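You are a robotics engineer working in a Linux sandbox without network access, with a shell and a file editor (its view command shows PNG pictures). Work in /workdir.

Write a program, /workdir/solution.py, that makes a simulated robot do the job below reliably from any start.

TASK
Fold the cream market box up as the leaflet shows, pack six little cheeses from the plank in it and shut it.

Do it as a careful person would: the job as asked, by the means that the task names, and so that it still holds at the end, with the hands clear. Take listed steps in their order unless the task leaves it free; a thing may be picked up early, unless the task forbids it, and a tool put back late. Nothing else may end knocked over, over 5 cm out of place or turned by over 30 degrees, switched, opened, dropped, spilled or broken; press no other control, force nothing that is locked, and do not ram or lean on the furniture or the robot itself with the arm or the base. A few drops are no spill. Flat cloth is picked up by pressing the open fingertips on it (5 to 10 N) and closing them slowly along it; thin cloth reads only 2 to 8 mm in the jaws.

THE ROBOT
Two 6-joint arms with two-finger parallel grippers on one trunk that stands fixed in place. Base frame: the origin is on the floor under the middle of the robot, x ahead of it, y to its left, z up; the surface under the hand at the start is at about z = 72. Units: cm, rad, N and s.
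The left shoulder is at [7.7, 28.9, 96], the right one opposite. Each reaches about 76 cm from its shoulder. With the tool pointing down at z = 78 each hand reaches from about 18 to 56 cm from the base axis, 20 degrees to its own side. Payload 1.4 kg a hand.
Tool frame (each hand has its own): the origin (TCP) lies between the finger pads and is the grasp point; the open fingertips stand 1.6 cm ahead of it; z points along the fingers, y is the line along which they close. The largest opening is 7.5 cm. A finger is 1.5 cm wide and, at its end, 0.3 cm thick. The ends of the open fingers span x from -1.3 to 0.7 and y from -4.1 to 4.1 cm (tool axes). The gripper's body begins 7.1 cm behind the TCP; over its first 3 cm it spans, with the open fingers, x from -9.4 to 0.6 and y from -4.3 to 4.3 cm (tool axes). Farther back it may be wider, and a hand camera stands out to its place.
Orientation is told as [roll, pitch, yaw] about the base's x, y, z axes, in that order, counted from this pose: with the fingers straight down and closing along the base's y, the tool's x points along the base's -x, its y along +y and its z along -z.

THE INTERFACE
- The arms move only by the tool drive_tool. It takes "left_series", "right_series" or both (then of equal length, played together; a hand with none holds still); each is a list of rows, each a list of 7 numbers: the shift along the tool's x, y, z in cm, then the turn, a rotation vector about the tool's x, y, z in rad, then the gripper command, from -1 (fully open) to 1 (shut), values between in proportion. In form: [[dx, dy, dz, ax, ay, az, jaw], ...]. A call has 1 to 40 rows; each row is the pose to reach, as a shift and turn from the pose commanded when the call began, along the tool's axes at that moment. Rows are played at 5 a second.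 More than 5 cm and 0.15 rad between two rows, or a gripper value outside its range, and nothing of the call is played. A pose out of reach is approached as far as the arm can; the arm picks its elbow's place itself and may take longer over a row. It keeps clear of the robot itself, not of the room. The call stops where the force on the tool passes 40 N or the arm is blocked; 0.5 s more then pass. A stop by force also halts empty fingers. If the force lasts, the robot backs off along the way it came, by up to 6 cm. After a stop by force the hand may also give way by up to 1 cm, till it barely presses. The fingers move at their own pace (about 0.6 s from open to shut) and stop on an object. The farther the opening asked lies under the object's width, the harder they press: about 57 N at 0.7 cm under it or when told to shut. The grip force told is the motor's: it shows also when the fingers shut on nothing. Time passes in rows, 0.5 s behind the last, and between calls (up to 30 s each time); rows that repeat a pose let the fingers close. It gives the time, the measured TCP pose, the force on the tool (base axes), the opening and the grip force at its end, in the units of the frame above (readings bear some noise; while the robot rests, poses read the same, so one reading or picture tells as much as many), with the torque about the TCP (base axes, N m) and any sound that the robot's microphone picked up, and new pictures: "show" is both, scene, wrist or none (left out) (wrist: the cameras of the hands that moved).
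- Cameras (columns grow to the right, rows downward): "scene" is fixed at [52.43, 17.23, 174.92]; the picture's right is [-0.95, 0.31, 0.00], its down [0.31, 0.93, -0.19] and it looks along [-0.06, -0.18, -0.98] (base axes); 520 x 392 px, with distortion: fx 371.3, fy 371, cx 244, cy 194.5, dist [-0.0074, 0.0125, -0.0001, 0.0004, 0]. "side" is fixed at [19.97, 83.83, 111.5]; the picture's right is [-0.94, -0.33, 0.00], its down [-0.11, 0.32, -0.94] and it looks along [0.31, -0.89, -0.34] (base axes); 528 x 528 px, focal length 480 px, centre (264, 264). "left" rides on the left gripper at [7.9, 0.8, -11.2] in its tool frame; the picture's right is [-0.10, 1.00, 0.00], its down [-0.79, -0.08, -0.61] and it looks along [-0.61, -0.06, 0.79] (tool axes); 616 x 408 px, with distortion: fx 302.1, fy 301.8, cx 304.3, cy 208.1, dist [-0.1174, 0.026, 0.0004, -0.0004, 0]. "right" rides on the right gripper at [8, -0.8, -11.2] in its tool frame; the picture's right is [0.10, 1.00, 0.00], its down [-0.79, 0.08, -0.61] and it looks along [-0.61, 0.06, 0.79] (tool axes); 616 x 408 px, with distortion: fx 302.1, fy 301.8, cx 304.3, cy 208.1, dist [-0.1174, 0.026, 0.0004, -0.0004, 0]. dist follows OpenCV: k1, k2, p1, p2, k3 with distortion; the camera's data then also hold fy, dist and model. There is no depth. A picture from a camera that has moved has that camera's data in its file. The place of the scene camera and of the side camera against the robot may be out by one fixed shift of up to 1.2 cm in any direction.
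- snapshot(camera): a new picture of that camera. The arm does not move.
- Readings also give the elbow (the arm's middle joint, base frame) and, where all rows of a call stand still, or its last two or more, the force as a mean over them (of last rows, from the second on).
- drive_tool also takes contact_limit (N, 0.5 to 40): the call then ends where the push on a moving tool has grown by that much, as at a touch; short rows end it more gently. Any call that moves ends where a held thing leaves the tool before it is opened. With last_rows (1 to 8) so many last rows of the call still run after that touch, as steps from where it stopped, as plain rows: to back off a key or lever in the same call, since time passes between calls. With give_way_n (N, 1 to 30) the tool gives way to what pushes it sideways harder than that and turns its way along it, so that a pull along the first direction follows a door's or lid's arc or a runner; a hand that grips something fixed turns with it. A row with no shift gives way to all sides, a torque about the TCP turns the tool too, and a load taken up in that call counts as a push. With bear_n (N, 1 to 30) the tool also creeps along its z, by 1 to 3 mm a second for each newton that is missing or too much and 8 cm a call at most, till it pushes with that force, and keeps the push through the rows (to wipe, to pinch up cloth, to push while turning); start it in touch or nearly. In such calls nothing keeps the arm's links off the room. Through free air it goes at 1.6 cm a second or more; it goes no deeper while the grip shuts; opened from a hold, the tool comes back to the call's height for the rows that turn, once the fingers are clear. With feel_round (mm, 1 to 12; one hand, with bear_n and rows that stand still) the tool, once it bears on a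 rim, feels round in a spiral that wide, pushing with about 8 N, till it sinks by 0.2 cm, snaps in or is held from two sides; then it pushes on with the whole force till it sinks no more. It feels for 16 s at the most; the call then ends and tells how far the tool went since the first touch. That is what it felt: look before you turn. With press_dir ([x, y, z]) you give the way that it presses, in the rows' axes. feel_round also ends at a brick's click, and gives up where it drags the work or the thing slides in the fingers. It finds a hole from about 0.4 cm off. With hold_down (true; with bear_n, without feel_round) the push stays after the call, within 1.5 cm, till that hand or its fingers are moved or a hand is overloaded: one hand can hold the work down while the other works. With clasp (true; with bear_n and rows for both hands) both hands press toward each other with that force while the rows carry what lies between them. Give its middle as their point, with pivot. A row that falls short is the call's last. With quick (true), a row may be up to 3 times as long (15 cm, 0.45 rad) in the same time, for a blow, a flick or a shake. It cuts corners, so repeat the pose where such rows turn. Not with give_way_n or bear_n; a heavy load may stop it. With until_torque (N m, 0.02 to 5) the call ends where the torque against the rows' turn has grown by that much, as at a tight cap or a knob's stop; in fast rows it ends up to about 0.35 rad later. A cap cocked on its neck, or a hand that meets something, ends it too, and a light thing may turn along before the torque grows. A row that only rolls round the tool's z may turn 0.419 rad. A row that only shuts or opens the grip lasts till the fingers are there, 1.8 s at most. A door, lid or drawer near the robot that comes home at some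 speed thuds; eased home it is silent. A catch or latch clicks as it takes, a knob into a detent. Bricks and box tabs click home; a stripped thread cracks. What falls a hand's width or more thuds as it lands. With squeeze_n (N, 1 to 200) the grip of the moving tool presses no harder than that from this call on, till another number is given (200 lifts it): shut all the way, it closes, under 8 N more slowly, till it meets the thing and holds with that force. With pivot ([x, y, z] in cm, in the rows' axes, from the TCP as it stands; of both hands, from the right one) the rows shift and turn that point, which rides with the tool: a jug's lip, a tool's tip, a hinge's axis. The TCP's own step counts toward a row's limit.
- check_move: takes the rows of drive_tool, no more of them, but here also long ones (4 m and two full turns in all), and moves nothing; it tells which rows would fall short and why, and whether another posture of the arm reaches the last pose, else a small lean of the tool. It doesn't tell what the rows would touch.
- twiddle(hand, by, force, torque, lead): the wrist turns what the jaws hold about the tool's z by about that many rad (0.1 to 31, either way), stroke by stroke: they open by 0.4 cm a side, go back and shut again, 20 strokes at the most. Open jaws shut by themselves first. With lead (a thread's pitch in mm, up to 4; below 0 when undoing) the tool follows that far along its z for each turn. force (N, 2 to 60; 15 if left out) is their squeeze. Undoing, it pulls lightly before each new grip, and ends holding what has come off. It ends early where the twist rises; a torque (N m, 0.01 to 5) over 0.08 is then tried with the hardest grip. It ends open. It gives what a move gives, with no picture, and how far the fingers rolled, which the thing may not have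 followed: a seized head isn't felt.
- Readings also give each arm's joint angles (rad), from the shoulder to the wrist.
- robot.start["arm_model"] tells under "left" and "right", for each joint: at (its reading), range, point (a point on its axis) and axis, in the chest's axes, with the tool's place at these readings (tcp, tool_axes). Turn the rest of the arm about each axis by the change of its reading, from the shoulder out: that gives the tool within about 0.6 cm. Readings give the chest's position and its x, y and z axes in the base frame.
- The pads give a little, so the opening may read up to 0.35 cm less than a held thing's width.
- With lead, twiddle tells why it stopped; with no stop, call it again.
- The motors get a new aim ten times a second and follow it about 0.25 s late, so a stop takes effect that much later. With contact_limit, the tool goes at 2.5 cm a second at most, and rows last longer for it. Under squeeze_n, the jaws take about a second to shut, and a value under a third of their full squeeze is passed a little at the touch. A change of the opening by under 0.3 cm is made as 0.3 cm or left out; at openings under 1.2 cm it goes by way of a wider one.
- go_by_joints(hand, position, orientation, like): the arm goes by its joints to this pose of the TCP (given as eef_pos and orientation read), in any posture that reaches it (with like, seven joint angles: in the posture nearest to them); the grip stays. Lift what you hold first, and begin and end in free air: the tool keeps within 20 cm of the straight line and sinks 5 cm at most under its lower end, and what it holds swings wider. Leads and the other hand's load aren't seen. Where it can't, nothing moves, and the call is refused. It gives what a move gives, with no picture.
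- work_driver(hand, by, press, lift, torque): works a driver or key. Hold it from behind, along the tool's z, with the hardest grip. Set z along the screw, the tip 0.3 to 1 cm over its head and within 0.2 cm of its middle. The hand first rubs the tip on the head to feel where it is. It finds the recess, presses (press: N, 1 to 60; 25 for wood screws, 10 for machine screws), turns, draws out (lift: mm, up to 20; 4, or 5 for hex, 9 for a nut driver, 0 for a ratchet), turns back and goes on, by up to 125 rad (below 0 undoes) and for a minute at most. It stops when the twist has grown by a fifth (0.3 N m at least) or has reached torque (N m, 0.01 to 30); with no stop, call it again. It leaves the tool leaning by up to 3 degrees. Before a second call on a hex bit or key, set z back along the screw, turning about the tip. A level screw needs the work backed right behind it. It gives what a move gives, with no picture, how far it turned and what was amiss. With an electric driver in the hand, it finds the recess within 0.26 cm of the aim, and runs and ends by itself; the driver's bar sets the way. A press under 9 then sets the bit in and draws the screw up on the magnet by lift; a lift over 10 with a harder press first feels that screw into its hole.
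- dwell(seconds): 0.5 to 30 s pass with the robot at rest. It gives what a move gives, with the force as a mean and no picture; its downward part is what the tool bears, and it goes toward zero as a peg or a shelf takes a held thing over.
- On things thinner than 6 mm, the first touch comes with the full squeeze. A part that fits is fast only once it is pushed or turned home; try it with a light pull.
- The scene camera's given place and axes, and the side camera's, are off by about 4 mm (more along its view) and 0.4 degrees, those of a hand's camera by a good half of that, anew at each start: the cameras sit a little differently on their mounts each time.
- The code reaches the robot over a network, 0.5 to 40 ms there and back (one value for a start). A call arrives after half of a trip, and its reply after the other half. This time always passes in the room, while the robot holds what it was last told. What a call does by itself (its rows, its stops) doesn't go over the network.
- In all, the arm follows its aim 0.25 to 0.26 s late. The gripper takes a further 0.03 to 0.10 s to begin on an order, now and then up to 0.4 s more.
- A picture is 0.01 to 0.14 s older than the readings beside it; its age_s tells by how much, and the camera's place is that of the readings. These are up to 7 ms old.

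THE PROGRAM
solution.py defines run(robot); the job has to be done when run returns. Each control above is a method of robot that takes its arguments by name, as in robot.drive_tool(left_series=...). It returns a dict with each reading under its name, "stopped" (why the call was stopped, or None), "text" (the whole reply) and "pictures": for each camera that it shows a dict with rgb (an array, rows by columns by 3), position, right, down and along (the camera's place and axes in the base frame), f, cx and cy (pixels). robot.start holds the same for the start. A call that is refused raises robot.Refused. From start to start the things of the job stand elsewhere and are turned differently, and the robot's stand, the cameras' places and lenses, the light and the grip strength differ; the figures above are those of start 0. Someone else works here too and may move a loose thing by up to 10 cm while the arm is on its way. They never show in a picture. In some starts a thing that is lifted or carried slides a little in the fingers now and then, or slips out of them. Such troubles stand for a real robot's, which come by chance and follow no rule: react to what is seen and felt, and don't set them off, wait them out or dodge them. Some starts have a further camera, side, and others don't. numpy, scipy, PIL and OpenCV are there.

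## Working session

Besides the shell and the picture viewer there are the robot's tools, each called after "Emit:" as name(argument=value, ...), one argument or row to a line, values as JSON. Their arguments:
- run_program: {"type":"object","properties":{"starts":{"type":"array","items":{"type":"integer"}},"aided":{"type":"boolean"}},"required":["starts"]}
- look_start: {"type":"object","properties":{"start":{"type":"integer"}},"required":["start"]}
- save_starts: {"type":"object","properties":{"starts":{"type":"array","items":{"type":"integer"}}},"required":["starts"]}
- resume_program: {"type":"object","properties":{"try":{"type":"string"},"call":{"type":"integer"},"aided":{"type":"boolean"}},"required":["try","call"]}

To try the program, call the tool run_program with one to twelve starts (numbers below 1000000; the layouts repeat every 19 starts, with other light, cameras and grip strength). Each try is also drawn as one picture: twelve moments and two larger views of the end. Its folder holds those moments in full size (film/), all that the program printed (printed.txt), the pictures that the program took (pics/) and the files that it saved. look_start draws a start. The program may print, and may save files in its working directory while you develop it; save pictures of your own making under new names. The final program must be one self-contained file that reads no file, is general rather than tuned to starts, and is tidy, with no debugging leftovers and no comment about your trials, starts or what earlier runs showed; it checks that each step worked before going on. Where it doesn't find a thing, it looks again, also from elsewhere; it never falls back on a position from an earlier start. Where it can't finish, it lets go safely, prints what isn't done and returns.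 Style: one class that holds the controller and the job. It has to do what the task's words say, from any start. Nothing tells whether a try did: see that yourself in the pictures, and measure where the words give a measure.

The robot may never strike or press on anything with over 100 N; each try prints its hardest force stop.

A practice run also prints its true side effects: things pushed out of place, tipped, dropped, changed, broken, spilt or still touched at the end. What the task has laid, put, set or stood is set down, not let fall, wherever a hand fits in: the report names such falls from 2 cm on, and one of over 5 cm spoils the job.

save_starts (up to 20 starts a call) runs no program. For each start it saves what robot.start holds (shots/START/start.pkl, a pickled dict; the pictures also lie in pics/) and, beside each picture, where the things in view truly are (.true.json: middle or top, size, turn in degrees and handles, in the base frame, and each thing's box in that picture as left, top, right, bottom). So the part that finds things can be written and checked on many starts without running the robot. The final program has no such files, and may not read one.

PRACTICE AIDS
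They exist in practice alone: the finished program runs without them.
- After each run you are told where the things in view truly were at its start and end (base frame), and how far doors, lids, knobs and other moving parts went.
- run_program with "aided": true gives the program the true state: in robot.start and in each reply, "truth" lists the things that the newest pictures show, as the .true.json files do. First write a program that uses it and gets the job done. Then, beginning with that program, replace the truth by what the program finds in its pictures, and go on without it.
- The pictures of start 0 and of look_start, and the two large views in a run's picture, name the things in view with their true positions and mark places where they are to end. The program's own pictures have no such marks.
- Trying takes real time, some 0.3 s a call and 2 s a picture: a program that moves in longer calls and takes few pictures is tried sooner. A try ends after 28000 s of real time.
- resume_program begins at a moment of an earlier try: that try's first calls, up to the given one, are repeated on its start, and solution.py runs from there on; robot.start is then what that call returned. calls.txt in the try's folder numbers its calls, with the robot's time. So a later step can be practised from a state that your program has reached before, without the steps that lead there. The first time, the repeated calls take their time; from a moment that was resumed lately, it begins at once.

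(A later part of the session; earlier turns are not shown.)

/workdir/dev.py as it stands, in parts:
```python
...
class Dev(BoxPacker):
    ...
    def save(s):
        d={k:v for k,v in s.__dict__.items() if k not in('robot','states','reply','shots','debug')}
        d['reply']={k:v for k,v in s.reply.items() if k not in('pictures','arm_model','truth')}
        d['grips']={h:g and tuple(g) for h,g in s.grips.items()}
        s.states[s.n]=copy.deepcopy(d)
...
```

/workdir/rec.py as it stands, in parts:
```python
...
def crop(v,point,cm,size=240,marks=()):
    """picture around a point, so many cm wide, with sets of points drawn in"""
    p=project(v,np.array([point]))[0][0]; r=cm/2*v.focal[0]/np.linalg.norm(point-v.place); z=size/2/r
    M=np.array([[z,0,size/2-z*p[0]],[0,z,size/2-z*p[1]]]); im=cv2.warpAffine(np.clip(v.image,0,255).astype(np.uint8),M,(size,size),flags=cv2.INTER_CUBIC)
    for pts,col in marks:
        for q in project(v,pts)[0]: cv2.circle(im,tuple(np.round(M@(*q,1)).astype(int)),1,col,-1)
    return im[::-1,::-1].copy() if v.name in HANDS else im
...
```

Emit:
run_program(
  starts=[200,201,202,203,204,205,206,207,208,209],
)

```text
start 200: the program ran to its end; ended at 728 s after 368 calls; force stops 0; side effects: none; picture: runs/084_start200/film.png
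truly, at the start (base frame, cm): cream market box middle [43.0, 12.1, 72.1], turned -76.0 degrees; little cheese middle [42.7, -9.4, 74.2], turned -157.0 degrees; cream market box inside top [43.2, 12.2, 72.3], turned -76.0 degrees; little cheese middle [35.2, -18.4, 74.2], turned -1.0 degrees; little cheese middle [50.9, -8.8, 74.2], turned -52.0 degrees; little cheese middle [51.5, -17.2, 74.2], turned 70.0 degrees; little cheese middle [43.4, -17.8, 74.2], turned 124.0 degrees; little cheese middle [34.6, -10.0, 74.2], turned -55.0 degrees; cream market box wall top middle [31.0, 9.1, 72.1], turned to 0.0 degrees (shut 90.0, open 0.0); cream market box front wall middle [33.7, 9.8, 72.1], turned to -0.0 degrees (shut 90.0, open 0.0); cream market box inner wall middle [28.3, 8.5, 72.1], turned to 0.0 degrees (shut 90.0, open 0.0); cream market box right front ear middle [36.5, -2.0, 72.1], turned to -0.0 degrees (shut 90.0, open 0.0); cream market box left front ear middle [30.7, 21.5, 72.1], turned to -0.0 degrees (shut 90.0, open 0.0); cream market box right side middle [45.9, 0.4, 72.1], turned to 0.0 degrees (shut 90.0, open 0.0); cream market box left side middle [40.1, 23.9, 72.1], turned to -0.0 degrees (shut 90.0, open 0.0); plank middle [43.1, -13.6, 72.5], turned -86.0 degrees
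truly, at the end (base frame, cm): cream market box middle [41.0, 11.2, 72.1], turned -65.0 degrees; little cheese middle [41.9, 17.6, 73.5], turned -13.0 degrees; cream market box inside top [41.1, 11.2, 72.3], turned -65.0 degrees; little cheese middle [44.1, 12.6, 73.5], turned -108.0 degrees; little cheese middle [46.2, 7.8, 73.5], turned 0.0 degrees; little cheese middle [36.1, 15.6, 73.5], turned 55.0 degrees; little cheese middle [38.5, 10.5, 73.5], turned -176.0 degrees; little cheese middle [40.6, 5.2, 73.5], turned 132.0 degrees; plank middle [43.1, -13.6, 72.5], turned -86.0 degrees; cream market box right front ear middle [37.6, 2.1, 74.6], turned to 89.6 degrees (shut 90.0, open 0.0); cream market box left lid wing middle [37.4, 19.6, 75.2], turned to 92.0 degrees (shut 90.0, open 0.0); cream market box left side middle [36.8, 19.9, 74.6], turned to 89.5 degrees (shut 90.0, open 0.0); cream market box wall top middle [34.8, 8.2, 77.1], turned to 82.6 degrees (shut 90.0, open 0.0); cream market box right side middle [45.1, 2.4, 74.6], turned to 89.5 degrees (shut 90.0, open 0.0); cream market box right lid wing middle [45.2, 3.1, 75.2], turned to 91.7 degrees (shut 90.0, open 0.0); cream market box left back ear middle [44.2, 20.3, 74.6], turned to 89.4 degrees (shut 90.0, open 0.0)
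truly, parts that move: cream market box wall top turns from 90 (shut) to 0 (open) degrees: 0 at the start, 0 to 97.2 on the way, 82.6 at the end; cream market box front wall turns from 90 (shut) to 0 (open) degrees: -0 at the start, -0 to 90.6 on the way, 89.5 at the end; cream market box inner wall turns from 90 (shut) to 0 (open) degrees: 0 at the start, 0 to 111 on the way, 96.5 at the end; cream market box right front ear turns from 90 (shut) to 0 (open) degrees: -0 at the start, -8.6 to 140.1 on the way, 89.6 at the end; cream market box left front ear turns from 90 (shut) to 0 (open) degrees: -0 at the start, -9.6 to 139.1 on the way, 89.6 at the end; cream market box right side turns from 90 (shut) to 0 (open) degrees: 0 at the start, 0 to 140.3 on the way, 89.5 at the end; cream market box left side turns from 90 (shut) to 0 (open) degrees: -0 at the start, -0 to 140.7 on the way, 89.5 at the end; cream market box left back ear turns from 90 (shut) to 0 (open) degrees: 0 at the start, -9.8 to 140.2 on the way, 89.4 at the end
The box is folded, packed and shut.

start 201: the program ran to its end; ended at 734 s after 368 calls; force stops 0; side effects: none; picture: runs/084_start201/film.png
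truly, at the start (base frame, cm): cream market box middle [44.1, 17.1, 72.1], turned -82.0 degrees; little cheese middle [36.8, -17.7, 74.2], turned -5.0 degrees; cream market box inside top [44.3, 17.2, 72.3], turned -82.0 degrees; little cheese middle [45.0, -17.7, 74.2], turned 120.0 degrees; little cheese middle [45.0, -9.3, 74.2], turned -162.0 degrees; little cheese middle [53.2, -9.3, 74.2], turned -56.0 degrees; little cheese middle [36.8, -9.3, 74.2], turned -59.0 degrees; little cheese middle [53.2, -17.7, 74.2], turned 66.0 degrees; cream market box front wall middle [34.6, 15.8, 72.1], turned to -0.0 degrees (shut 90.0, open 0.0); cream market box wall top middle [31.8, 15.5, 72.1], turned to 0.0 degrees (shut 90.0, open 0.0); cream market box inner wall middle [29.1, 15.1, 72.1], turned to 0.0 degrees (shut 90.0, open 0.0); plank middle [45.0, -13.5, 72.5], turned -90.0 degrees; cream market box left front ear middle [32.8, 27.8, 72.1], turned to -0.0 degrees (shut 90.0, open 0.0); cream market box right front ear middle [36.1, 3.8, 72.1], turned to -0.0 degrees (shut 90.0, open 0.0); cream market box left side middle [42.5, 29.1, 72.1], turned to -0.0 degrees (shut 90.0, open 0.0); cream market box right side middle [45.7, 5.1, 72.1], turned to 0.0 degrees (shut 90.0, open 0.0)
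truly, at the end (base frame, cm): cream market box middle [41.8, 9.6, 72.1], turned -68.0 degrees; little cheese middle [43.1, 16.2, 73.5], turned -18.0 degrees; cream market box inside top [42.0, 9.7, 72.3], turned -68.0 degrees; little cheese middle [45.1, 10.9, 73.5], turned -113.0 degrees; little cheese middle [47.0, 5.8, 73.5], turned -9.0 degrees; little cheese middle [37.3, 14.2, 73.5], turned 48.0 degrees; little cheese middle [39.3, 8.7, 73.5], turned 178.0 degrees; little cheese middle [41.3, 3.4, 73.5], turned 127.0 degrees; plank middle [45.0, -13.5, 72.5], turned -90.0 degrees; cream market box right front ear middle [38.0, 0.8, 74.6], turned to 89.6 degrees (shut 90.0, open 0.0); cream market box left lid wing middle [38.8, 18.2, 75.1], turned to 92.2 degrees (shut 90.0, open 0.0); cream market box left side middle [38.2, 18.6, 74.6], turned to 89.6 degrees (shut 90.0, open 0.0); cream market box wall top middle [35.5, 7.0, 77.1], turned to 86.4 degrees (shut 90.0, open 0.0); cream market box right side middle [45.5, 0.6, 74.6], turned to 89.6 degrees (shut 90.0, open 0.0); cream market box right lid wing middle [45.7, 1.3, 75.1], turned to 91.8 degrees (shut 90.0, open 0.0); cream market box left back ear middle [45.6, 18.6, 74.6], turned to 89.4 degrees (shut 90.0, open 0.0)
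truly, parts that move: cream market box front wall turns from 90 (shut) to 0 (open) degrees: -0 at the start, -0 to 90.6 on the way, 89.4 at the end; cream market box wall top turns from 90 (shut) to 0 (open) degrees: 0 at the start, 0 to 97.3 on the way, 86.4 at the end; cream market box inner wall turns from 90 (shut) to 0 (open) degrees: 0 at the start, 0 to 109.7 on the way, 92.8 at the end; cream market box left front ear turns from 90 (shut) to 0 (open) degrees: -0 at the start, -10.6 to 138.2 on the way, 89.6 at the end; cream market box right front ear turns from 90 (shut) to 0 (open) degrees: -0 at the start, -8.6 to 138.3 on the way, 89.6 at the end; cream market box left side turns from 90 (shut) to 0 (open) degrees: -0 at the start, -0 to 141.2 on the way, 89.6 at the end; cream market box right side turns from 90 (shut) to 0 (open) degrees: 0 at the start, 0 to 140.3 on the way, 89.6 at the end; cream market box left back ear turns from 90 (shut) to 0 (open) degrees: 0 at the start, -10.9 to 140.6 on the way, 89.4 at the end
The box is folded, packed and shut.

start 202: the program ran to its end; ended at 728 s after 368 calls; force stops 0; side effects: none; picture: runs/084_start202/film.png
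truly, at the start (base frame, cm): cream market box middle [43.2, 17.0, 72.1], turned -113.0 degrees; little cheese middle [51.8, -19.2, 74.2], turned 55.0 degrees; cream market box inside top [43.4, 16.9, 72.3], turned -113.0 degrees; little cheese middle [35.7, -16.2, 74.2], turned -15.0 degrees; little cheese middle [37.2, -7.9, 74.2], turned -70.0 degrees; little cheese middle [43.7, -17.7, 74.2], turned 109.0 degrees; little cheese middle [53.3, -10.9, 74.2], turned -67.0 degrees; little cheese middle [45.2, -9.4, 74.2], turned -172.0 degrees; plank middle [44.5, -13.5, 72.5], turned -100.0 degrees; cream market box right front ear middle [29.5, 9.7, 72.1], turned to -0.0 degrees (shut 90.0, open 0.0); cream market box front wall middle [34.4, 20.8, 72.1], turned to -0.0 degrees (shut 90.0, open 0.0); cream market box wall top middle [31.8, 21.9, 72.1], turned to 0.0 degrees (shut 90.0, open 0.0); cream market box inner wall middle [29.3, 23.0, 72.1], turned to 0.0 degrees (shut 90.0, open 0.0); cream market box right side middle [38.4, 5.8, 72.1], turned to 0.0 degrees (shut 90.0, open 0.0); cream market box right back ear middle [47.2, 2.1, 72.1], turned to 0.0 degrees (shut 90.0, open 0.0); cream market box left front ear middle [39.0, 31.9, 72.1], turned to -0.0 degrees (shut 90.0, open 0.0)
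truly, at the end (base frame, cm): cream market box middle [40.6, 9.4, 72.1], turned -67.0 degrees; little cheese middle [41.9, 16.0, 73.5], turned -28.0 degrees; cream market box inside top [40.8, 9.5, 72.3], turned -67.0 degrees; little cheese middle [43.8, 11.1, 73.5], turned -120.0 degrees; little cheese middle [45.4, 6.2, 73.5], turned 37.0 degrees; little cheese middle [36.1, 14.0, 73.5], turned -13.0 degrees; little cheese middle [38.0, 8.7, 73.5], turned 168.0 degrees; little cheese middle [40.2, 3.3, 73.5], turned 119.0 degrees; cream market box right front ear middle [36.9, 0.6, 74.6], turned to 89.6 degrees (shut 90.0, open 0.0); plank middle [44.5, -13.5, 72.5], turned -100.0 degrees; cream market box left lid wing middle [37.5, 18.0, 75.1], turned to 92.0 degrees (shut 90.0, open 0.0); cream market box left side middle [36.9, 18.4, 74.6], turned to 89.5 degrees (shut 90.0, open 0.0); cream market box wall top middle [34.3, 6.8, 77.1], turned to 83.3 degrees (shut 90.0, open 0.0); cream market box right side middle [44.3, 0.5, 74.6], turned to 89.5 degrees (shut 90.0, open 0.0); cream market box right lid wing middle [44.5, 1.1, 75.1], turned to 91.7 degrees (shut 90.0, open 0.0); cream market box front wall middle [34.0, 6.7, 74.6], turned to 89.4 degrees (shut 90.0, open 0.0)
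truly, parts that move: cream market box right front ear turns from 90 (shut) to 0 (open) degrees: -0 at the start, -8.6 to 138 on the way, 89.6 at the end; cream market box front wall turns from 90 (shut) to 0 (open) degrees: -0 at the start, -0 to 90.6 on the way, 89.4 at the end; cream market box wall top turns from 90 (shut) to 0 (open) degrees: 0 at the start, 0 to 97.2 on the way, 83.3 at the end; cream market box inner wall turns from 90 (shut) to 0 (open) degrees: 0 at the start, 0 to 110.7 on the way, 95.8 at the end; cream market box right side turns from 90 (shut) to 0 (open) degrees: 0 at the start, 0 to 140.3 on the way, 89.5 at the end; cream market box right back ear turns from 90 (shut) to 0 (open) degrees: 0 at the start, -8.9 to 139.4 on the way, 82.7 at the end; cream market box left front ear turns from 90 (shut) to 0 (open) degrees: -0 at the start, -10.3 to 138 on the way, 89.6 at the end; cream market box left side turns from 90 (shut) to 0 (open) degrees: -0 at the start, -0 to 141.1 on the way, 89.5 at the end
The box is folded, packed and shut.

start 203: the program ran to its end; ended at 733 s after 368 calls; force stops 0; side effects: none; picture: runs/084_start203/film.png
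truly, at the start (base frame, cm): cream market box middle [41.6, 14.1, 72.1], turned -77.0 degrees; little cheese middle [35.7, -17.6, 74.2], turned -6.0 degrees; cream market box inside top [41.8, 14.2, 72.3], turned -77.0 degrees; little cheese middle [43.9, -17.7, 74.2], turned 118.0 degrees; little cheese middle [44.1, -9.3, 74.2], turned -163.0 degrees; little cheese middle [52.3, -9.5, 74.2], turned -57.0 degrees; little cheese middle [35.9, -9.2, 74.2], turned -60.0 degrees; little cheese middle [52.1, -17.9, 74.2], turned 65.0 degrees; plank middle [44.0, -13.5, 72.5], turned -91.0 degrees; cream market box inner wall middle [26.9, 10.7, 72.1], turned to 0.0 degrees (shut 90.0, open 0.0); cream market box wall top middle [29.5, 11.3, 72.1], turned to 0.0 degrees (shut 90.0, open 0.0); cream market box front wall middle [32.3, 12.0, 72.1], turned to -0.0 degrees (shut 90.0, open 0.0); cream market box right front ear middle [34.9, 0.1, 72.1], turned to -0.0 degrees (shut 90.0, open 0.0); cream market box left front ear middle [29.4, 23.7, 72.1], turned to -0.0 degrees (shut 90.0, open 0.0); bottled plums jar middle [38.6, -57.0, 100.3], turned 168.0 degrees; cream market box right side middle [44.4, 2.3, 72.1], turned to 0.0 degrees (shut 90.0, open 0.0)
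truly, at the end (base frame, cm): cream market box middle [41.0, 9.2, 72.1], turned -67.0 degrees; little cheese middle [42.2, 16.0, 73.5], turned -20.0 degrees; cream market box inside top [41.2, 9.2, 72.3], turned -67.0 degrees; little cheese middle [44.1, 11.0, 73.5], turned -114.0 degrees; little cheese middle [45.9, 6.0, 73.5], turned -7.0 degrees; little cheese middle [36.4, 14.0, 73.5], turned 47.0 degrees; little cheese middle [38.3, 8.8, 73.5], turned 176.0 degrees; little cheese middle [40.5, 3.1, 73.5], turned 125.0 degrees; plank middle [44.0, -13.5, 72.5], turned -91.0 degrees; cream market box right front ear middle [37.3, 0.3, 74.6], turned to 89.6 degrees (shut 90.0, open 0.0); cream market box wall top middle [34.7, 6.5, 77.1], turned to 84.7 degrees (shut 90.0, open 0.0); cream market box left lid wing middle [37.8, 17.7, 75.1], turned to 91.9 degrees (shut 90.0, open 0.0); cream market box left side middle [37.2, 18.1, 74.6], turned to 89.5 degrees (shut 90.0, open 0.0); cream market box right side middle [44.8, 0.3, 74.6], turned to 89.5 degrees (shut 90.0, open 0.0); cream market box right lid wing middle [45.0, 0.9, 75.1], turned to 91.6 degrees (shut 90.0, open 0.0); cream market box front wall middle [34.4, 6.3, 74.6], turned to 89.4 degrees (shut 90.0, open 0.0)
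truly, parts that move: cream market box inner wall turns from 90 (shut) to 0 (open) degrees: 0 at the start, 0 to 110.9 on the way, 94.4 at the end; cream market box wall top turns from 90 (shut) to 0 (open) degrees: 0 at the start, 0 to 97.2 on the way, 84.7 at the end; cream market box front wall turns from 90 (shut) to 0 (open) degrees: -0 at the start, -0 to 90.6 on the way, 89.4 at the end; cream market box right front ear turns from 90 (shut) to 0 (open) degrees: -0 at the start, -9.4 to 138.4 on the way, 89.6 at the end; cream market box left front ear turns from 90 (shut) to 0 (open) degrees: -0 at the start, -9.6 to 138.8 on the way, 89.6 at the end; cream market box right side turns from 90 (shut) to 0 (open) degrees: 0 at the start, 0 to 140.7 on the way, 89.5 at the end; cream market box left side turns from 90 (shut) to 0 (open) degrees: -0 at the start, -0 to 140.8 on the way, 89.5 at the end; cream market box left back ear turns from 90 (shut) to 0 (open) degrees: 0 at the start, -9.8 to 140.2 on the way, 82.5 at the end
The box is folded, packed and shut.

start 204: the program ran to its end; ended at 750 s after 376 calls; force stops 0; side effects: none; picture: runs/084_start204/film.png
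truly, at the start (base frame, cm): cream market box middle [45.7, 16.7, 72.1], turned -60.0 degrees; little cheese middle [53.2, -17.7, 74.2], turned 66.0 degrees; cream market box inside top [45.9, 16.8, 72.3], turned -60.0 degrees; little cheese middle [36.8, -17.7, 74.2], turned -5.0 degrees; little cheese middle [45.0, -17.7, 74.2], turned 120.0 degrees; little cheese middle [36.8, -9.3, 74.2], turned -59.0 degrees; little cheese middle [45.0, -9.3, 74.2], turned -162.0 degrees; little cheese middle [53.2, -9.3, 74.2], turned -56.0 degrees; plank middle [45.0, -13.5, 72.5], turned -90.0 degrees; cream market box inner wall middle [32.6, 9.1, 72.1], turned to 0.0 degrees (shut 90.0, open 0.0); cream market box wall top middle [35.0, 10.4, 72.1], turned to 0.0 degrees (shut 90.0, open 0.0); cream market box front wall middle [37.4, 11.8, 72.1], turned to -0.0 degrees (shut 90.0, open 0.0); cream market box left front ear middle [31.2, 22.2, 72.1], turned to -0.0 degrees (shut 90.0, open 0.0); cream market box right front ear middle [43.4, 1.3, 72.1], turned to -0.0 degrees (shut 90.0, open 0.0); cream market box left side middle [39.6, 27.2, 72.1], turned to -0.0 degrees (shut 90.0, open 0.0); bottled plums jar middle [38.6, -57.0, 100.3], turned 168.0 degrees
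truly, at the end (base frame, cm): cream market box middle [40.9, 10.8, 72.1], turned -65.0 degrees; little cheese middle [41.9, 17.6, 73.5], turned -11.0 degrees; cream market box inside top [41.0, 10.8, 72.3], turned -65.0 degrees; little cheese middle [44.0, 12.5, 73.5], turned -111.0 degrees; little cheese middle [46.2, 7.4, 73.5], turned -5.0 degrees; little cheese middle [36.3, 15.2, 73.5], turned 51.0 degrees; little cheese middle [38.3, 9.6, 73.5], turned 180.0 degrees; little cheese middle [40.6, 4.4, 73.5], turned 129.0 degrees; plank middle [45.0, -13.5, 72.5], turned -90.0 degrees; cream market box right front ear middle [37.5, 1.8, 74.6], turned to 89.6 degrees (shut 90.0, open 0.0); cream market box left lid wing middle [37.4, 19.2, 75.2], turned to 91.9 degrees (shut 90.0, open 0.0); cream market box left side middle [36.8, 19.5, 74.6], turned to 89.7 degrees (shut 90.0, open 0.0); cream market box wall top middle [34.6, 7.9, 77.1], turned to 83.8 degrees (shut 90.0, open 0.0); cream market box right side middle [44.9, 2.0, 74.6], turned to 89.7 degrees (shut 90.0, open 0.0); cream market box right lid wing middle [45.1, 2.6, 75.2], turned to 90.0 degrees (shut 90.0, open 0.0); cream market box front wall middle [34.3, 7.8, 74.6], turned to 89.4 degrees (shut 90.0, open 0.0)
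truly, parts that move: cream market box inner wall turns from 90 (shut) to 0 (open) degrees: 0 at the start, 0 to 110.8 on the way, 95.3 at the end; cream market box wall top turns from 90 (shut) to 0 (open) degrees: 0 at the start, 0 to 97.3 on the way, 83.8 at the end; cream market box front wall turns from 90 (shut) to 0 (open) degrees: -0 at the start, -0 to 90.7 on the way, 89.4 at the end; cream market box left front ear turns from 90 (shut) to 0 (open) degrees: -0 at the start, -10.6 to 139 on the way, 89.6 at the end; cream market box right front ear turns from 90 (shut) to 0 (open) degrees: -0 at the start, -8.5 to 138.7 on the way, 89.6 at the end; cream market box left side turns from 90 (shut) to 0 (open) degrees: -0 at the start, -0 to 141.2 on the way, 89.7 at the end; cream market box left back ear turns from 90 (shut) to 0 (open) degrees: 0 at the start, -10.9 to 140.7 on the way, 82.8 at the end; cream market box left lid wing turns from 90 (shut) to 0 (open) degrees: 0 at the start, 0 to 153.9 on the way, 91.9 at the end
The box is folded, packed and shut.

start 205: the program ran to its end; ended at 760 s after 378 calls; force stops 0; side effects: none; picture: runs/084_start205/film.png
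truly, at the start (base frame, cm): cream market box middle [48.2, 17.1, 72.1], turned -74.0 degrees; little cheese middle [50.9, -9.5, 74.2], turned -58.0 degrees; cream market box inside top [48.3, 17.1, 72.3], turned -74.0 degrees; little cheese middle [34.5, -9.0, 74.2], turned -61.0 degrees; little cheese middle [42.5, -17.7, 74.2], turned 118.0 degrees; little cheese middle [34.3, -17.4, 74.2], turned -6.0 degrees; little cheese middle [50.7, -17.9, 74.2], turned 64.0 degrees; little cheese middle [42.7, -9.3, 74.2], turned -163.0 degrees; cream market box inner wall middle [33.6, 12.9, 72.1], turned to 0.0 degrees (shut 90.0, open 0.0); cream market box wall top middle [36.3, 13.6, 72.1], turned to 0.0 degrees (shut 90.0, open 0.0); cream market box front wall middle [38.9, 14.4, 72.1], turned to -0.0 degrees (shut 90.0, open 0.0); cream market box right front ear middle [42.2, 2.7, 72.1], turned to -0.0 degrees (shut 90.0, open 0.0); plank middle [42.6, -13.5, 72.5], turned -92.0 degrees; cream market box left front ear middle [35.5, 26.0, 72.1], turned to -0.0 degrees (shut 90.0, open 0.0); cream market box right side middle [51.5, 5.4, 72.1], turned to 0.0 degrees (shut 90.0, open 0.0); cream market box left side middle [44.8, 28.7, 72.1], turned to -0.0 degrees (shut 90.0, open 0.0)
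truly, at the end (base frame, cm): cream market box middle [42.9, 8.8, 72.1], turned -68.0 degrees; little cheese middle [44.2, 15.6, 73.5], turned -23.0 degrees; cream market box inside top [43.0, 8.8, 72.3], turned -68.0 degrees; little cheese middle [46.1, 10.1, 73.5], turned -123.0 degrees; little cheese middle [47.8, 5.2, 73.5], turned -12.0 degrees; little cheese middle [38.5, 13.3, 73.5], turned 43.0 degrees; little cheese middle [40.2, 8.1, 73.5], turned 172.0 degrees; little cheese middle [42.1, 2.9, 73.5], turned 123.0 degrees; plank middle [42.6, -13.5, 72.5], turned -92.0 degrees; cream market box right front ear middle [39.1, -0.1, 74.6], turned to 89.6 degrees (shut 90.0, open 0.0); cream market box wall top middle [36.5, 6.2, 77.1], turned to 84.9 degrees (shut 90.0, open 0.0); cream market box left side middle [39.2, 17.7, 74.6], turned to 89.7 degrees (shut 90.0, open 0.0); cream market box left lid wing middle [39.8, 17.4, 75.0], turned to 90.7 degrees (shut 90.0, open 0.0); cream market box right side middle [46.5, -0.2, 74.6], turned to 89.7 degrees (shut 90.0, open 0.0); cream market box right lid wing middle [46.7, 0.4, 75.0], turned to 91.4 degrees (shut 90.0, open 0.0); cream market box front wall middle [36.2, 6.0, 74.6], turned to 89.4 degrees (shut 90.0, open 0.0)
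truly, parts that move: cream market box inner wall turns from 90 (shut) to 0 (open) degrees: 0 at the start, 0 to 109.3 on the way, 94.3 at the end; cream market box wall top turns from 90 (shut) to 0 (open) degrees: 0 at the start, 0 to 97.1 on the way, 84.9 at the end; cream market box front wall turns from 90 (shut) to 0 (open) degrees: -0 at the start, -0.1 to 90.6 on the way, 89.4 at the end; cream market box right front ear turns from 90 (shut) to 0 (open) degrees: -0 at the start, -8.7 to 138.9 on the way, 89.6 at the end; cream market box left front ear turns from 90 (shut) to 0 (open) degrees: -0 at the start, -9.2 to 138.2 on the way, 89.6 at the end; cream market box right side turns from 90 (shut) to 0 (open) degrees: 0 at the start, 0 to 140.3 on the way, 89.7 at the end; cream market box left side turns from 90 (shut) to 0 (open) degrees: -0 at the start, -0 to 140.6 on the way, 89.7 at the end; cream market box left back ear turns from 90 (shut) to 0 (open) degrees: 0 at the start, -9.5 to 140.7 on the way, 81.8 at the end
The box is folded, packed and shut.

start 206: the program ran to its end; ended at 733 s after 369 calls; force stops 0; side effects: none; picture: runs/084_start206/film.png
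truly, at the start (base frame, cm): cream market box middle [41.3, 18.6, 72.1], turned -121.0 degrees; little cheese middle [53.2, -17.7, 74.2], turned 66.0 degrees; cream market box inside top [41.4, 18.5, 72.3], turned -121.0 degrees; little cheese middle [53.2, -9.3, 74.2], turned -56.0 degrees; little cheese middle [36.8, -9.3, 74.2], turned -59.0 degrees; little cheese middle [36.8, -17.7, 74.2], turned -5.0 degrees; little cheese middle [45.0, -17.7, 74.2], turned 120.0 degrees; little cheese middle [45.0, -9.3, 74.2], turned -162.0 degrees; cream market box right front ear middle [26.6, 13.3, 72.1], turned to -0.0 degrees (shut 90.0, open 0.0); cream market box right side middle [34.9, 8.2, 72.1], turned to 0.0 degrees (shut 90.0, open 0.0); cream market box front wall middle [33.0, 23.6, 72.1], turned to -0.0 degrees (shut 90.0, open 0.0); cream market box wall top middle [30.7, 25.1, 72.1], turned to 0.0 degrees (shut 90.0, open 0.0); cream market box inner wall middle [28.3, 26.5, 72.1], turned to 0.0 degrees (shut 90.0, open 0.0); cream market box right back ear middle [43.1, 3.3, 72.1], turned to 0.0 degrees (shut 90.0, open 0.0); plank middle [45.0, -13.5, 72.5], turned -90.0 degrees; cream market box back wall middle [49.5, 13.6, 72.1], turned to -0.0 degrees (shut 90.0, open 0.0)
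truly, at the end (base frame, cm): cream market box middle [43.2, 9.5, 72.1], turned -68.0 degrees; little cheese middle [44.4, 15.8, 73.5], turned -18.0 degrees; cream market box inside top [43.3, 9.5, 72.3], turned -68.0 degrees; little cheese middle [46.5, 10.6, 73.5], turned -113.0 degrees; little cheese middle [48.4, 5.9, 73.5], turned -8.0 degrees; little cheese middle [38.4, 13.9, 73.5], turned 49.0 degrees; little cheese middle [40.7, 8.5, 73.5], turned 176.0 degrees; little cheese middle [42.7, 3.4, 73.5], turned 126.0 degrees; plank middle [45.0, -13.5, 72.5], turned -90.0 degrees; cream market box right front ear middle [39.4, 0.6, 74.6], turned to 89.6 degrees (shut 90.0, open 0.0); cream market box left side middle [39.5, 18.4, 74.6], turned to 89.6 degrees (shut 90.0, open 0.0); cream market box left lid wing middle [40.1, 18.1, 75.1], turned to 92.1 degrees (shut 90.0, open 0.0); cream market box wall top middle [36.8, 6.9, 77.1], turned to 82.6 degrees (shut 90.0, open 0.0); cream market box right side middle [46.9, 0.5, 74.6], turned to 89.6 degrees (shut 90.0, open 0.0); cream market box right lid wing middle [47.1, 1.2, 75.1], turned to 92.1 degrees (shut 90.0, open 0.0); cream market box left back ear middle [46.9, 18.5, 74.6], turned to 89.4 degrees (shut 90.0, open 0.0)
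truly, parts that move: cream market box right front ear turns from 90 (shut) to 0 (open) degrees: -0 at the start, -8.5 to 138.3 on the way, 89.6 at the end; cream market box right side turns from 90 (shut) to 0 (open) degrees: 0 at the start, 0 to 140.3 on the way, 89.6 at the end; cream market box front wall turns from 90 (shut) to 0 (open) degrees: -0 at the start, -0 to 90.7 on the way, 89.5 at the end; cream market box wall top turns from 90 (shut) to 0 (open) degrees: 0 at the start, 0 to 96.3 on the way, 82.6 at the end; cream market box inner wall turns from 90 (shut) to 0 (open) degrees: 0 at the start, 0 to 109.8 on the way, 96.5 at the end; cream market box right back ear turns from 90 (shut) to 0 (open) degrees: 0 at the start, -8.8 to 139.1 on the way, 83 at the end; cream market box back wall turns from 90 (shut) to 0 (open) degrees: -0 at the start, -0.9 to 87.5 on the way, 87.5 at the end; cream market box left front ear turns from 90 (shut) to 0 (open) degrees: -0 at the start, -8.4 to 139.3 on the way, 89.6 at the end
The box is folded, packed and shut.

start 207: the program ran to its end; ended at 743 s after 368 calls; force stops 0; side effects: none; picture: runs/084_start207/film.png
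truly, at the start (base frame, cm): cream market box middle [41.6, 15.8, 72.1], turned -93.0 degrees; little cheese middle [42.0, -17.6, 74.2], turned 112.0 degrees; cream market box inside top [41.8, 15.8, 72.3], turned -93.0 degrees; little cheese middle [51.2, -10.4, 74.2], turned -64.0 degrees; little cheese middle [34.9, -8.2, 74.2], turned -67.0 degrees; little cheese middle [33.8, -16.6, 74.2], turned -12.0 degrees; little cheese middle [50.1, -18.7, 74.2], turned 59.0 degrees; little cheese middle [43.1, -9.3, 74.2], turned -169.0 degrees; cream market box front wall middle [32.0, 16.3, 72.1], turned to -0.0 degrees (shut 90.0, open 0.0); cream market box wall top middle [29.2, 16.5, 72.1], turned to 0.0 degrees (shut 90.0, open 0.0); cream market box right front ear middle [31.2, 4.2, 72.1], turned to -0.0 degrees (shut 90.0, open 0.0); cream market box inner wall middle [26.4, 16.6, 72.1], turned to 0.0 degrees (shut 90.0, open 0.0); cream market box right side middle [41.0, 3.7, 72.1], turned to 0.0 degrees (shut 90.0, open 0.0); cream market box left front ear middle [32.5, 28.4, 72.1], turned to -0.0 degrees (shut 90.0, open 0.0); cream market box left side middle [42.2, 27.9, 72.1], turned to -0.0 degrees (shut 90.0, open 0.0); cream market box back wall middle [51.2, 15.3, 72.1], turned to -0.0 degrees (shut 90.0, open 0.0)
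truly, at the end (base frame, cm): cream market box middle [41.6, 8.8, 72.1], turned -68.0 degrees; little cheese middle [42.8, 15.6, 73.5], turned -28.0 degrees; cream market box inside top [41.7, 8.9, 72.3], turned -68.0 degrees; little cheese middle [44.5, 10.6, 73.5], turned -123.0 degrees; little cheese middle [46.5, 5.1, 73.5], turned -14.0 degrees; little cheese middle [37.0, 13.5, 73.5], turned 37.0 degrees; little cheese middle [38.9, 8.0, 73.5], turned 168.0 degrees; little cheese middle [40.9, 2.5, 73.5], turned 119.0 degrees; plank middle [42.5, -13.5, 72.5], turned -97.0 degrees; cream market box right front ear middle [37.7, 0.0, 74.6], turned to 89.6 degrees (shut 90.0, open 0.0); cream market box left lid wing middle [38.6, 17.5, 75.1], turned to 91.8 degrees (shut 90.0, open 0.0); cream market box left side middle [38.0, 17.8, 74.6], turned to 89.5 degrees (shut 90.0, open 0.0); cream market box wall top middle [35.2, 6.3, 77.1], turned to 84.0 degrees (shut 90.0, open 0.0); cream market box right side middle [45.2, -0.1, 74.6], turned to 89.5 degrees (shut 90.0, open 0.0); cream market box right lid wing middle [45.4, 0.5, 75.1], turned to 91.9 degrees (shut 90.0, open 0.0); cream market box front wall middle [34.9, 6.2, 74.6], turned to 89.4 degrees (shut 90.0, open 0.0)
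truly, parts that move: cream market box front wall turns from 90 (shut) to 0 (open) degrees: -0 at the start, -0 to 90.6 on the way, 89.4 at the end; cream market box wall top turns from 90 (shut) to 0 (open) degrees: 0 at the start, 0 to 97.3 on the way, 84 at the end; cream market box right front ear turns from 90 (shut) to 0 (open) degrees: -0 at the start, -8.1 to 138.7 on the way, 89.6 at the end; cream market box inner wall turns from 90 (shut) to 0 (open) degrees: 0 at the start, 0 to 105.6 on the way, 95.1 at the end; cream market box right side turns from 90 (shut) to 0 (open) degrees: 0 at the start, 0 to 140.1 on the way, 89.5 at the end; cream market box left front ear turns from 90 (shut) to 0 (open) degrees: -0 at the start, -9.3 to 137.7 on the way, 89.6 at the end; cream market box left side turns from 90 (shut) to 0 (open) degrees: -0 at the start, -0 to 140.6 on the way, 89.5 at the end; cream market box back wall turns from 90 (shut) to 0 (open) degrees: -0 at the start, -1 to 90.5 on the way, 87.5 at the end
The box is folded, packed and shut.

start 208: the program ran to its end; ended at 750 s after 388 calls; force stops 0; side effects: none; picture: runs/084_start208/film.png
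truly, at the start (base frame, cm): cream market box middle [42.3, 17.7, 72.1], turned -105.0 degrees; little cheese middle [48.6, -7.7, 74.2], turned -42.0 degrees; cream market box inside top [42.5, 17.7, 72.3], turned -105.0 degrees; little cheese middle [40.7, -9.7, 74.2], turned -147.0 degrees; little cheese middle [34.8, -19.9, 74.2], turned 9.0 degrees; little cheese middle [42.7, -17.9, 74.2], turned 134.0 degrees; little cheese middle [32.7, -11.7, 74.2], turned -45.0 degrees; little cheese middle [50.7, -15.9, 74.2], turned 80.0 degrees; plank middle [41.7, -13.8, 72.5], turned -76.0 degrees; cream market box right front ear middle [29.8, 8.5, 72.1], turned to -0.0 degrees (shut 90.0, open 0.0); cream market box front wall middle [33.0, 20.2, 72.1], turned to -0.0 degrees (shut 90.0, open 0.0); cream market box right side middle [39.2, 6.0, 72.1], turned to 0.0 degrees (shut 90.0, open 0.0); cream market box wall top middle [30.3, 20.9, 72.1], turned to 0.0 degrees (shut 90.0, open 0.0); cream market box inner wall middle [27.7, 21.6, 72.1], turned to 0.0 degrees (shut 90.0, open 0.0); cream market box right back ear middle [48.5, 3.6, 72.1], turned to 0.0 degrees (shut 90.0, open 0.0); cream market box back wall middle [51.6, 15.2, 72.1], turned to -0.0 degrees (shut 90.0, open 0.0)
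truly, at the end (base frame, cm): cream market box middle [43.0, 8.5, 72.1], turned -70.0 degrees; little cheese middle [44.4, 14.9, 73.5], turned -104.0 degrees; cream market box inside top [43.2, 8.6, 72.3], turned -70.0 degrees; little cheese middle [46.3, 9.6, 73.5], turned 4.0 degrees; little cheese middle [47.9, 4.6, 73.5], turned -4.0 degrees; little cheese middle [38.6, 13.2, 73.5], turned -172.0 degrees; little cheese middle [40.4, 7.6, 73.5], turned 136.0 degrees; little cheese middle [42.2, 2.4, 73.5], turned 62.0 degrees; plank middle [41.7, -13.8, 72.5], turned -76.0 degrees; cream market box right front ear middle [38.9, -0.2, 74.6], turned to 89.6 degrees (shut 90.0, open 0.0); cream market box left lid wing middle [40.2, 17.2, 75.1], turned to 91.7 degrees (shut 90.0, open 0.0); cream market box left side middle [39.7, 17.6, 74.6], turned to 89.5 degrees (shut 90.0, open 0.0); cream market box wall top middle [36.6, 6.1, 77.1], turned to 84.9 degrees (shut 90.0, open 0.0); cream market box right side middle [46.4, -0.6, 74.6], turned to 89.7 degrees (shut 90.0, open 0.0); cream market box right lid wing middle [46.6, 0.0, 75.1], turned to 90.5 degrees (shut 90.0, open 0.0); cream market box left back ear middle [47.0, 17.4, 74.6], turned to 89.4 degrees (shut 90.0, open 0.0)
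truly, parts that move: cream market box right front ear turns from 90 (shut) to 0 (open) degrees: -0 at the start, -8.8 to 137.9 on the way, 89.6 at the end; cream market box front wall turns from 90 (shut) to 0 (open) degrees: -0 at the start, -0 to 90.6 on the way, 89.4 at the end; cream market box right side turns from 90 (shut) to 0 (open) degrees: 0 at the start, 0 to 140.4 on the way, 89.7 at the end; cream market box wall top turns from 90 (shut) to 0 (open) degrees: 0 at the start, 0 to 97.1 on the way, 84.9 at the end; cream market box inner wall turns from 90 (shut) to 0 (open) degrees: 0 at the start, 0 to 105.4 on the way, 94.2 at the end; cream market box right back ear turns from 90 (shut) to 0 (open) degrees: 0 at the start, -9.1 to 139.7 on the way, 82.6 at the end; cream market box back wall turns from 90 (shut) to 0 (open) degrees: -0 at the start, -0.9 to 90.5 on the way, 87.5 at the end; cream market box left front ear turns from 90 (shut) to 0 (open) degrees: -0 at the start, -12.6 to 137.9 on the way, 89.6 at the end
The box is folded, packed and shut.

start 209: the program ran to its end; ended at 733 s after 368 calls; force stops 0; side effects: none; picture: runs/084_start209/film.png
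truly, at the start (base frame, cm): cream market box middle [41.6, 13.0, 72.1], turned -88.0 degrees; little cheese middle [45.0, -17.7, 74.2], turned 120.0 degrees; cream market box inside top [41.8, 13.0, 72.3], turned -88.0 degrees; little cheese middle [36.8, -17.7, 74.2], turned -5.0 degrees; little cheese middle [36.8, -9.3, 74.2], turned -59.0 degrees; little cheese middle [53.2, -17.7, 74.2], turned 66.0 degrees; little cheese middle [45.0, -9.3, 74.2], turned -162.0 degrees; little cheese middle [53.2, -9.3, 74.2], turned -56.0 degrees; plank middle [45.0, -13.5, 72.5], turned -90.0 degrees; cream market box inner wall middle [26.5, 12.4, 72.1], turned to 0.0 degrees (shut 90.0, open 0.0); cream market box wall top middle [29.2, 12.5, 72.1], turned to 0.0 degrees (shut 90.0, open 0.0); cream market box front wall middle [32.0, 12.6, 72.1], turned to -0.0 degrees (shut 90.0, open 0.0); cream market box right front ear middle [32.4, 0.5, 72.1], turned to -0.0 degrees (shut 90.0, open 0.0); cream market box right side middle [42.1, 0.9, 72.1], turned to 0.0 degrees (shut 90.0, open 0.0); cream market box left front ear middle [31.4, 24.7, 72.1], turned to -0.0 degrees (shut 90.0, open 0.0); cream market box right back ear middle [51.7, 1.3, 72.1], turned to 0.0 degrees (shut 90.0, open 0.0)
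truly, at the end (base frame, cm): cream market box middle [41.8, 10.6, 72.1], turned -65.0 degrees; little cheese middle [42.8, 17.2, 73.5], turned -17.0 degrees; cream market box inside top [41.9, 10.7, 72.3], turned -65.0 degrees; little cheese middle [44.8, 12.3, 73.5], turned -112.0 degrees; little cheese middle [46.8, 7.1, 73.5], turned -6.0 degrees; little cheese middle [37.2, 14.9, 73.5], turned 50.0 degrees; little cheese middle [39.1, 9.8, 73.5], turned 178.0 degrees; little cheese middle [41.3, 4.4, 73.5], turned 129.0 degrees; plank middle [45.0, -13.5, 72.5], turned -90.0 degrees; cream market box right front ear middle [38.4, 1.6, 74.6], turned to 89.6 degrees (shut 90.0, open 0.0); cream market box left side middle [37.8, 19.4, 74.6], turned to 89.7 degrees (shut 90.0, open 0.0); cream market box left lid wing middle [38.4, 19.1, 75.1], turned to 92.0 degrees (shut 90.0, open 0.0); cream market box wall top middle [35.6, 7.8, 77.1], turned to 84.4 degrees (shut 90.0, open 0.0); cream market box right side middle [45.8, 1.8, 74.6], turned to 89.7 degrees (shut 90.0, open 0.0); cream market box right lid wing middle [46.0, 2.5, 75.1], turned to 91.7 degrees (shut 90.0, open 0.0); cream market box front wall middle [35.3, 7.6, 74.6], turned to 89.4 degrees (shut 90.0, open 0.0)
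truly, parts that move: cream market box inner wall turns from 90 (shut) to 0 (open) degrees: 0 at the start, 0 to 107.3 on the way, 94.7 at the end; cream market box wall top turns from 90 (shut) to 0 (open) degrees: 0 at the start, 0 to 97.3 on the way, 84.4 at the end; cream market box front wall turns from 90 (shut) to 0 (open) degrees: -0 at the start, -0 to 90.6 on the way, 89.4 at the end; cream market box right front ear turns from 90 (shut) to 0 (open) degrees: -0 at the start, -9 to 138.8 on the way, 89.6 at the end; cream market box right side turns from 90 (shut) to 0 (open) degrees: 0 at the start, 0 to 140.5 on the way, 89.7 at the end; cream market box left front ear turns from 90 (shut) to 0 (open) degrees: -0 at the start, -9.8 to 138 on the way, 89.6 at the end; cream market box right back ear turns from 90 (shut) to 0 (open) degrees: 0 at the start, -9.2 to 139.4 on the way, 82.7 at the end; cream market box left side turns from 90 (shut) to 0 (open) degrees: -0 at the start, -0 to 140.9 on the way, 89.7 at the end
The box is folded, packed and shut.
```

```bash
cd /workdir && cp solution.py old/final_084.py && mkdir -p old/v84 && cp p_*.py old/v84/ && ls runs/084_start200 runs/084_start200/film && for s in 200 201 202 203 204 205 206 207 208 209; do echo "== $s: $(cat runs/084_start$s/printed.txt | tr '\n' '|')  $(wc -l < runs/084_start$s/calls.txt)"; done; head -5 runs/084_start200/calls.txt; cat tile.py
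```

```text
runs/084_start200:
calls.txt
film
film.png
pics
printed.txt
solution.py

runs/084_start200/film:
00_0s.png
01_46s.png
02_133s.png
03_246s.png
04_348s.png
05_406s.png
06_524s.png
07_586s.png
08_631s.png
09_663s.png
10_692s.png
11_728s.png
== 200: The box is folded, packed and shut.|  368
== 201: The box is folded, packed and shut.|  368
== 202: The box is folded, packed and shut.|  368
== 203: The box is folded, packed and shut.|  368
== 204: The box is folded, packed and shut.|  376
== 205: The box is folded, packed and shut.|  378
== 206: The box is folded, packed and shut.|  369
== 207: The box is folded, packed and shut.|  368
== 208: The box is folded, packed and shut.|  388
== 209: The box is folded, packed and shut.|  368
1 3.0 s drive_tool
2 3.0 s snapshot
3 6.2 s drive_tool
4 6.2 s snapshot
5 6.2 s snapshot
import sys
from PIL import Image, ImageDraw
# tile.py out cols scale rot files...
out,cols,sc,rot=sys.argv[1],int(sys.argv[2]),float(sys.argv[3]),int(sys.argv[4])
fs=sys.argv[5:]
ims=[Image.open(f).convert('RGB') for f in fs]
ims=[i.rotate(rot,expand=True).resize((int(i.width*sc),int(i.height*sc)),Image.LANCZOS) for i in ims]
w=max(i.width for i in ims);h=max(i.height for i in ims)
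W=Image.new('RGB',(w*cols,h*((len(ims)+cols-1)//cols)))
for k,i in enumerate(ims):
    ImageDraw.Draw(i).text((3,3),fs[k].split('/')[-1],fill=(0,255,0))
    W.paste(i,((k%cols)*w,(k//cols)*h))
W.save(out)
```

View /workdir/runs/084_start208/film.png

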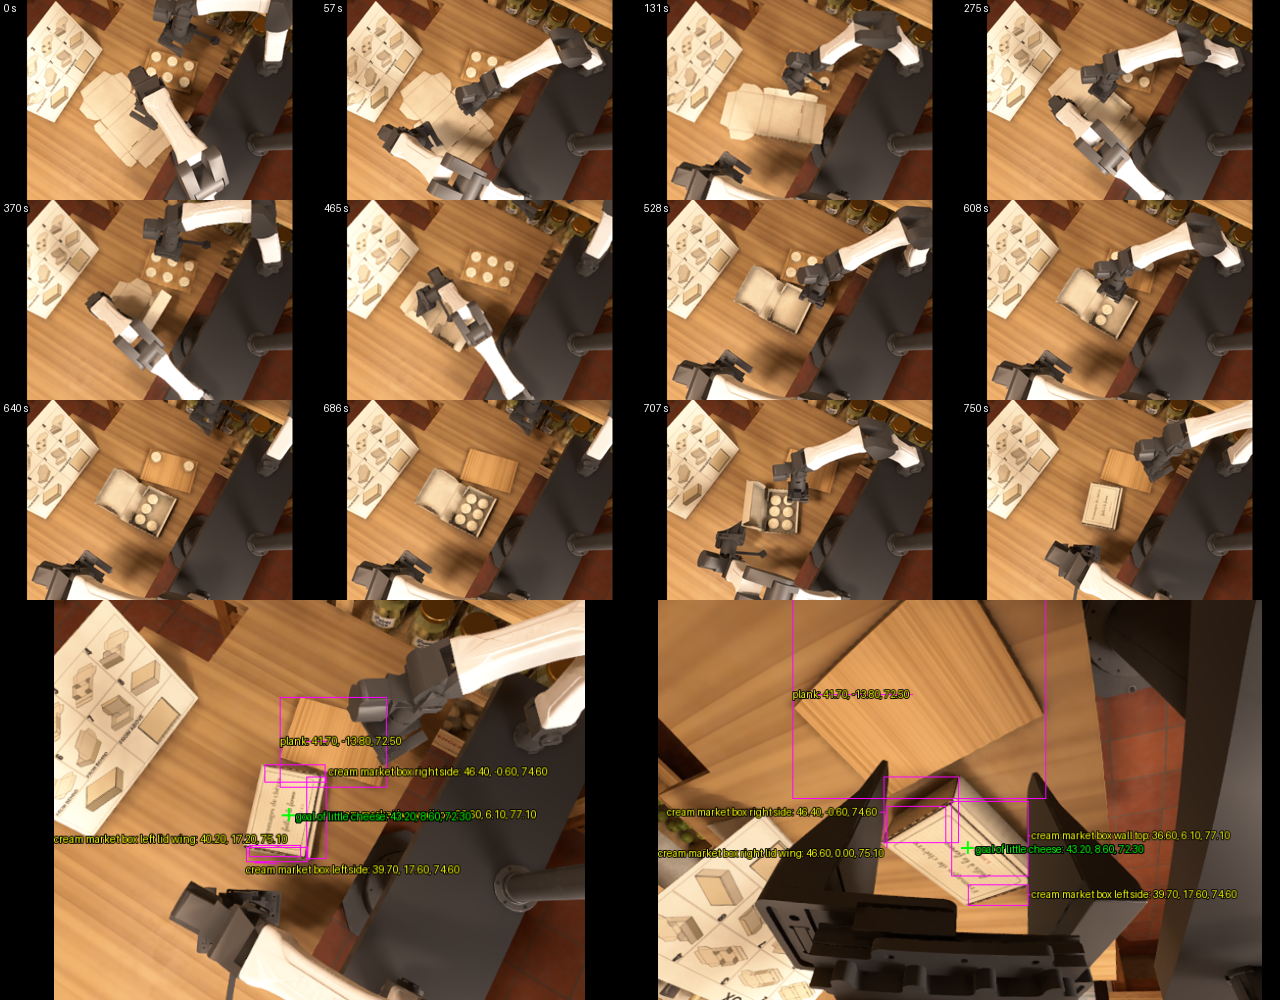

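```bash
cd /workdir && python3 - <<'P'
import glob,difflib
from PIL import Image, ImageDraw
def calls(s): return [l.split()[3] for l in open(f'runs/084_start{s}/calls.txt')]
base=calls(200)
for s in range(200,210):
    c=calls(s)
    ops=[(t,i1,i2,j1,j2,''.join(x[0] for x in c[j1:j2])) for t,i1,i2,j1,j2 in difflib.SequenceMatcher(None,base,c,autojunk=False).get_opcodes() if t!='equal']
    print(s,len(c),ops)
ims=[]
for s in range(200,210):
    f=sorted(glob.glob(f'runs/084_start{s}/film/*.png'))[-1]
    im=Image.open(f).convert('RGB'); ims.append((s,im))
print(ims[0][1].size)
W=Image.new('RGB',(5*300,2*300))
for k,(s,im) in enumerate(ims):
    w,h=im.size
    c=im.crop((int(w*.45-w*.2),int(h*.53-w*.2),int(w*.45+w*.2),int(h*.53+w*.2))).resize((300,300),Image.LANCZOS)
    ImageDraw.Draw(c).text((3,3),str(s),fill=(0,255,0)); W.paste(c,((k%5)*300,(k//5)*300))
W.save('tmp/ends084.png')
P
ls runs/084_start208/pics | tr '\n' ' '
```

```text
200 368 []
201 368 []
202 368 []
203 368 []
204 376 [('insert', 158, 158, 158, 159, 'g'), ('insert', 237, 237, 238, 245, 'sddsdsd')]
205 378 [('insert', 158, 158, 158, 159, 'g'), ('insert', 252, 252, 253, 262, 'dddsdsdsd')]
206 369 [('insert', 160, 160, 160, 161, 'd')]
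207 368 []
208 388 [('insert', 158, 158, 158, 159, 'g'), ('insert', 243, 243, 244, 256, 'sddddddddsds'), ('insert', 268, 268, 281, 288, 'ddsdsds')]
209 368 []
(640, 400)
000_left.json 000_left.png 000_right.json 000_right.png 000_scene.json 000_scene.png 000_side.json 000_side.png 002_scene.json 002_scene.png 004_scene.json 004_scene.png 005_left.json 005_left.png 007_scene.json 007_scene.png 008_left.json 008_left.png 010_scene.json 010_scene.png 011_left.json 011_left.png 014_scene.json 014_scene.png 015_left.json 015_left.png 017_scene.json 017_scene.png 018_left.json 018_left.png 022_scene.json 022_scene.png 023_right.json 023_right.png 025_scene.json 025_scene.png 026_right.json 026_right.png 028_scene.json 028_scene.png 029_right.json 029_right.png 032_scene.json 032_scene.png 033_right.json 033_right.png 035_scene.json 035_scene.png 036_right.json 036_right.png 040_scene.json 040_scene.png 041_left.json 041_left.png 042_right.json 042_right.png 058_scene.json 058_scene.png 059_left.json 059_left.png 060_right.json 060_right.png 069_scene.json 069_scene.png 070_left.json 070_left.png 071_right.json 071_right.png 085_scene.json 085_scene.png 086_left.json 086_left.png 087_right.json 087_right.png 096_scene.json 096_scene.png 097_left.json 097_left.png 098_right.json 098_right.png 101_scene.json 101_scene.png 102_left.json 102_left.png 103_right.json 103_right.png 111_scene.json 111_scene.png 112_left.json 112_left.png 113_right.json 113_right.png 116_scene.json 116_scene.png 117_left.json 117_left.png 118_right.json 118_right.png 126_scene.json 126_scene.png 127_left.json 127_left.png 128_right.json 128_right.png 136_scene.json 136_scene.png 137_left.json 137_left.png 138_right.json 138_right.png 141_scene.json 141_scene.png 142_left.json 142_left.png 143_right.json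 143_right.png 151_scene.json 151_scene.png 152_left.json 152_left.png 153_right.json 153_right.png 156_scene.json 156_scene.png 157_left.json 157_left.png 158_right.json 158_right.png 168_scene.json 168_scene.png 169_left.json 169_left.png 170_right.json 170_right.png 173_scene.json 173_scene.png 174_left.json 174_left.png 175_right.json 175_right.png 192_scene.json 192_scene.png 193_left.json 193_left.png 194_right.json 194_right.png 196_scene.json 196_scene.png 197_left.json 197_left.png 198_right.json 198_right.png 207_scene.json 207_scene.png 208_left.json 208_left.png 209_right.json 209_right.png 211_scene.json 211_scene.png 212_left.json 212_left.png 213_right.json 213_right.png 224_scene.json 224_scene.png 225_left.json 225_left.png 236_scene.json 236_scene.png 237_left.json 237_left.png 239_scene.json 239_scene.png 240_left.json 240_left.png 251_scene.json 251_scene.png 252_left.json 252_left.png 254_scene.json 254_scene.png 266_scene.json 266_scene.png 267_left.json 267_left.png 270_scene.json 270_scene.png 272_scene.json 272_scene.png 273_right.json 273_right.png 282_scene.json 282_scene.png 284_right.json 284_right.png 286_right.json 286_right.png 292_scene.json 292_scene.png 293_right.json 293_right.png 297_scene.json 297_scene.png 299_right.json 299_right.png 301_right.json 301_right.png 307_scene.json 307_scene.png 308_right.json 308_right.png 312_scene.json 312_scene.png 314_right.json 314_right.png 316_right.json 316_right.png 319_scene.json 319_scene.png 321_right.json 321_right.png 323_right.json 323_right.png 329_scene.json 329_scene.png 330_right.json 330_right.png 334_scene.json 334_scene.png 336_right.json 336_right.png 338_right.json 338_right.png 344_scene.json 344_scene.png 345_right.json 345_right.png 349_scene.json 349_scene.png 351_right.json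 351_right.png 353_right.json 353_right.png 359_scene.json 359_scene.png 360_right.json 360_right.png 364_scene.json 364_scene.png 366_right.json 366_right.png 368_right.json 368_right.png 374_scene.json 374_scene.png 375_right.json 375_right.png 379_scene.json 379_scene.png 381_scene.json 381_scene.png 382_right.json 382_right.png 388_scene.json 388_scene.png 389_left.json 389_left.png 390_right.json 390_right.png 393_scene.json 393_scene.png 394_left.json 394_left.png 395_right.json 395_right.png 398_scene.json 398_scene.png 399_left.json 399_left.png 400_right.json 400_right.png 403_scene.json 403_scene.png 404_left.json 404_left.png 405_right.json 405_right.png 414_scene.json 414_scene.png 415_left.json 415_left.png 416_right.json 416_right.png 
```

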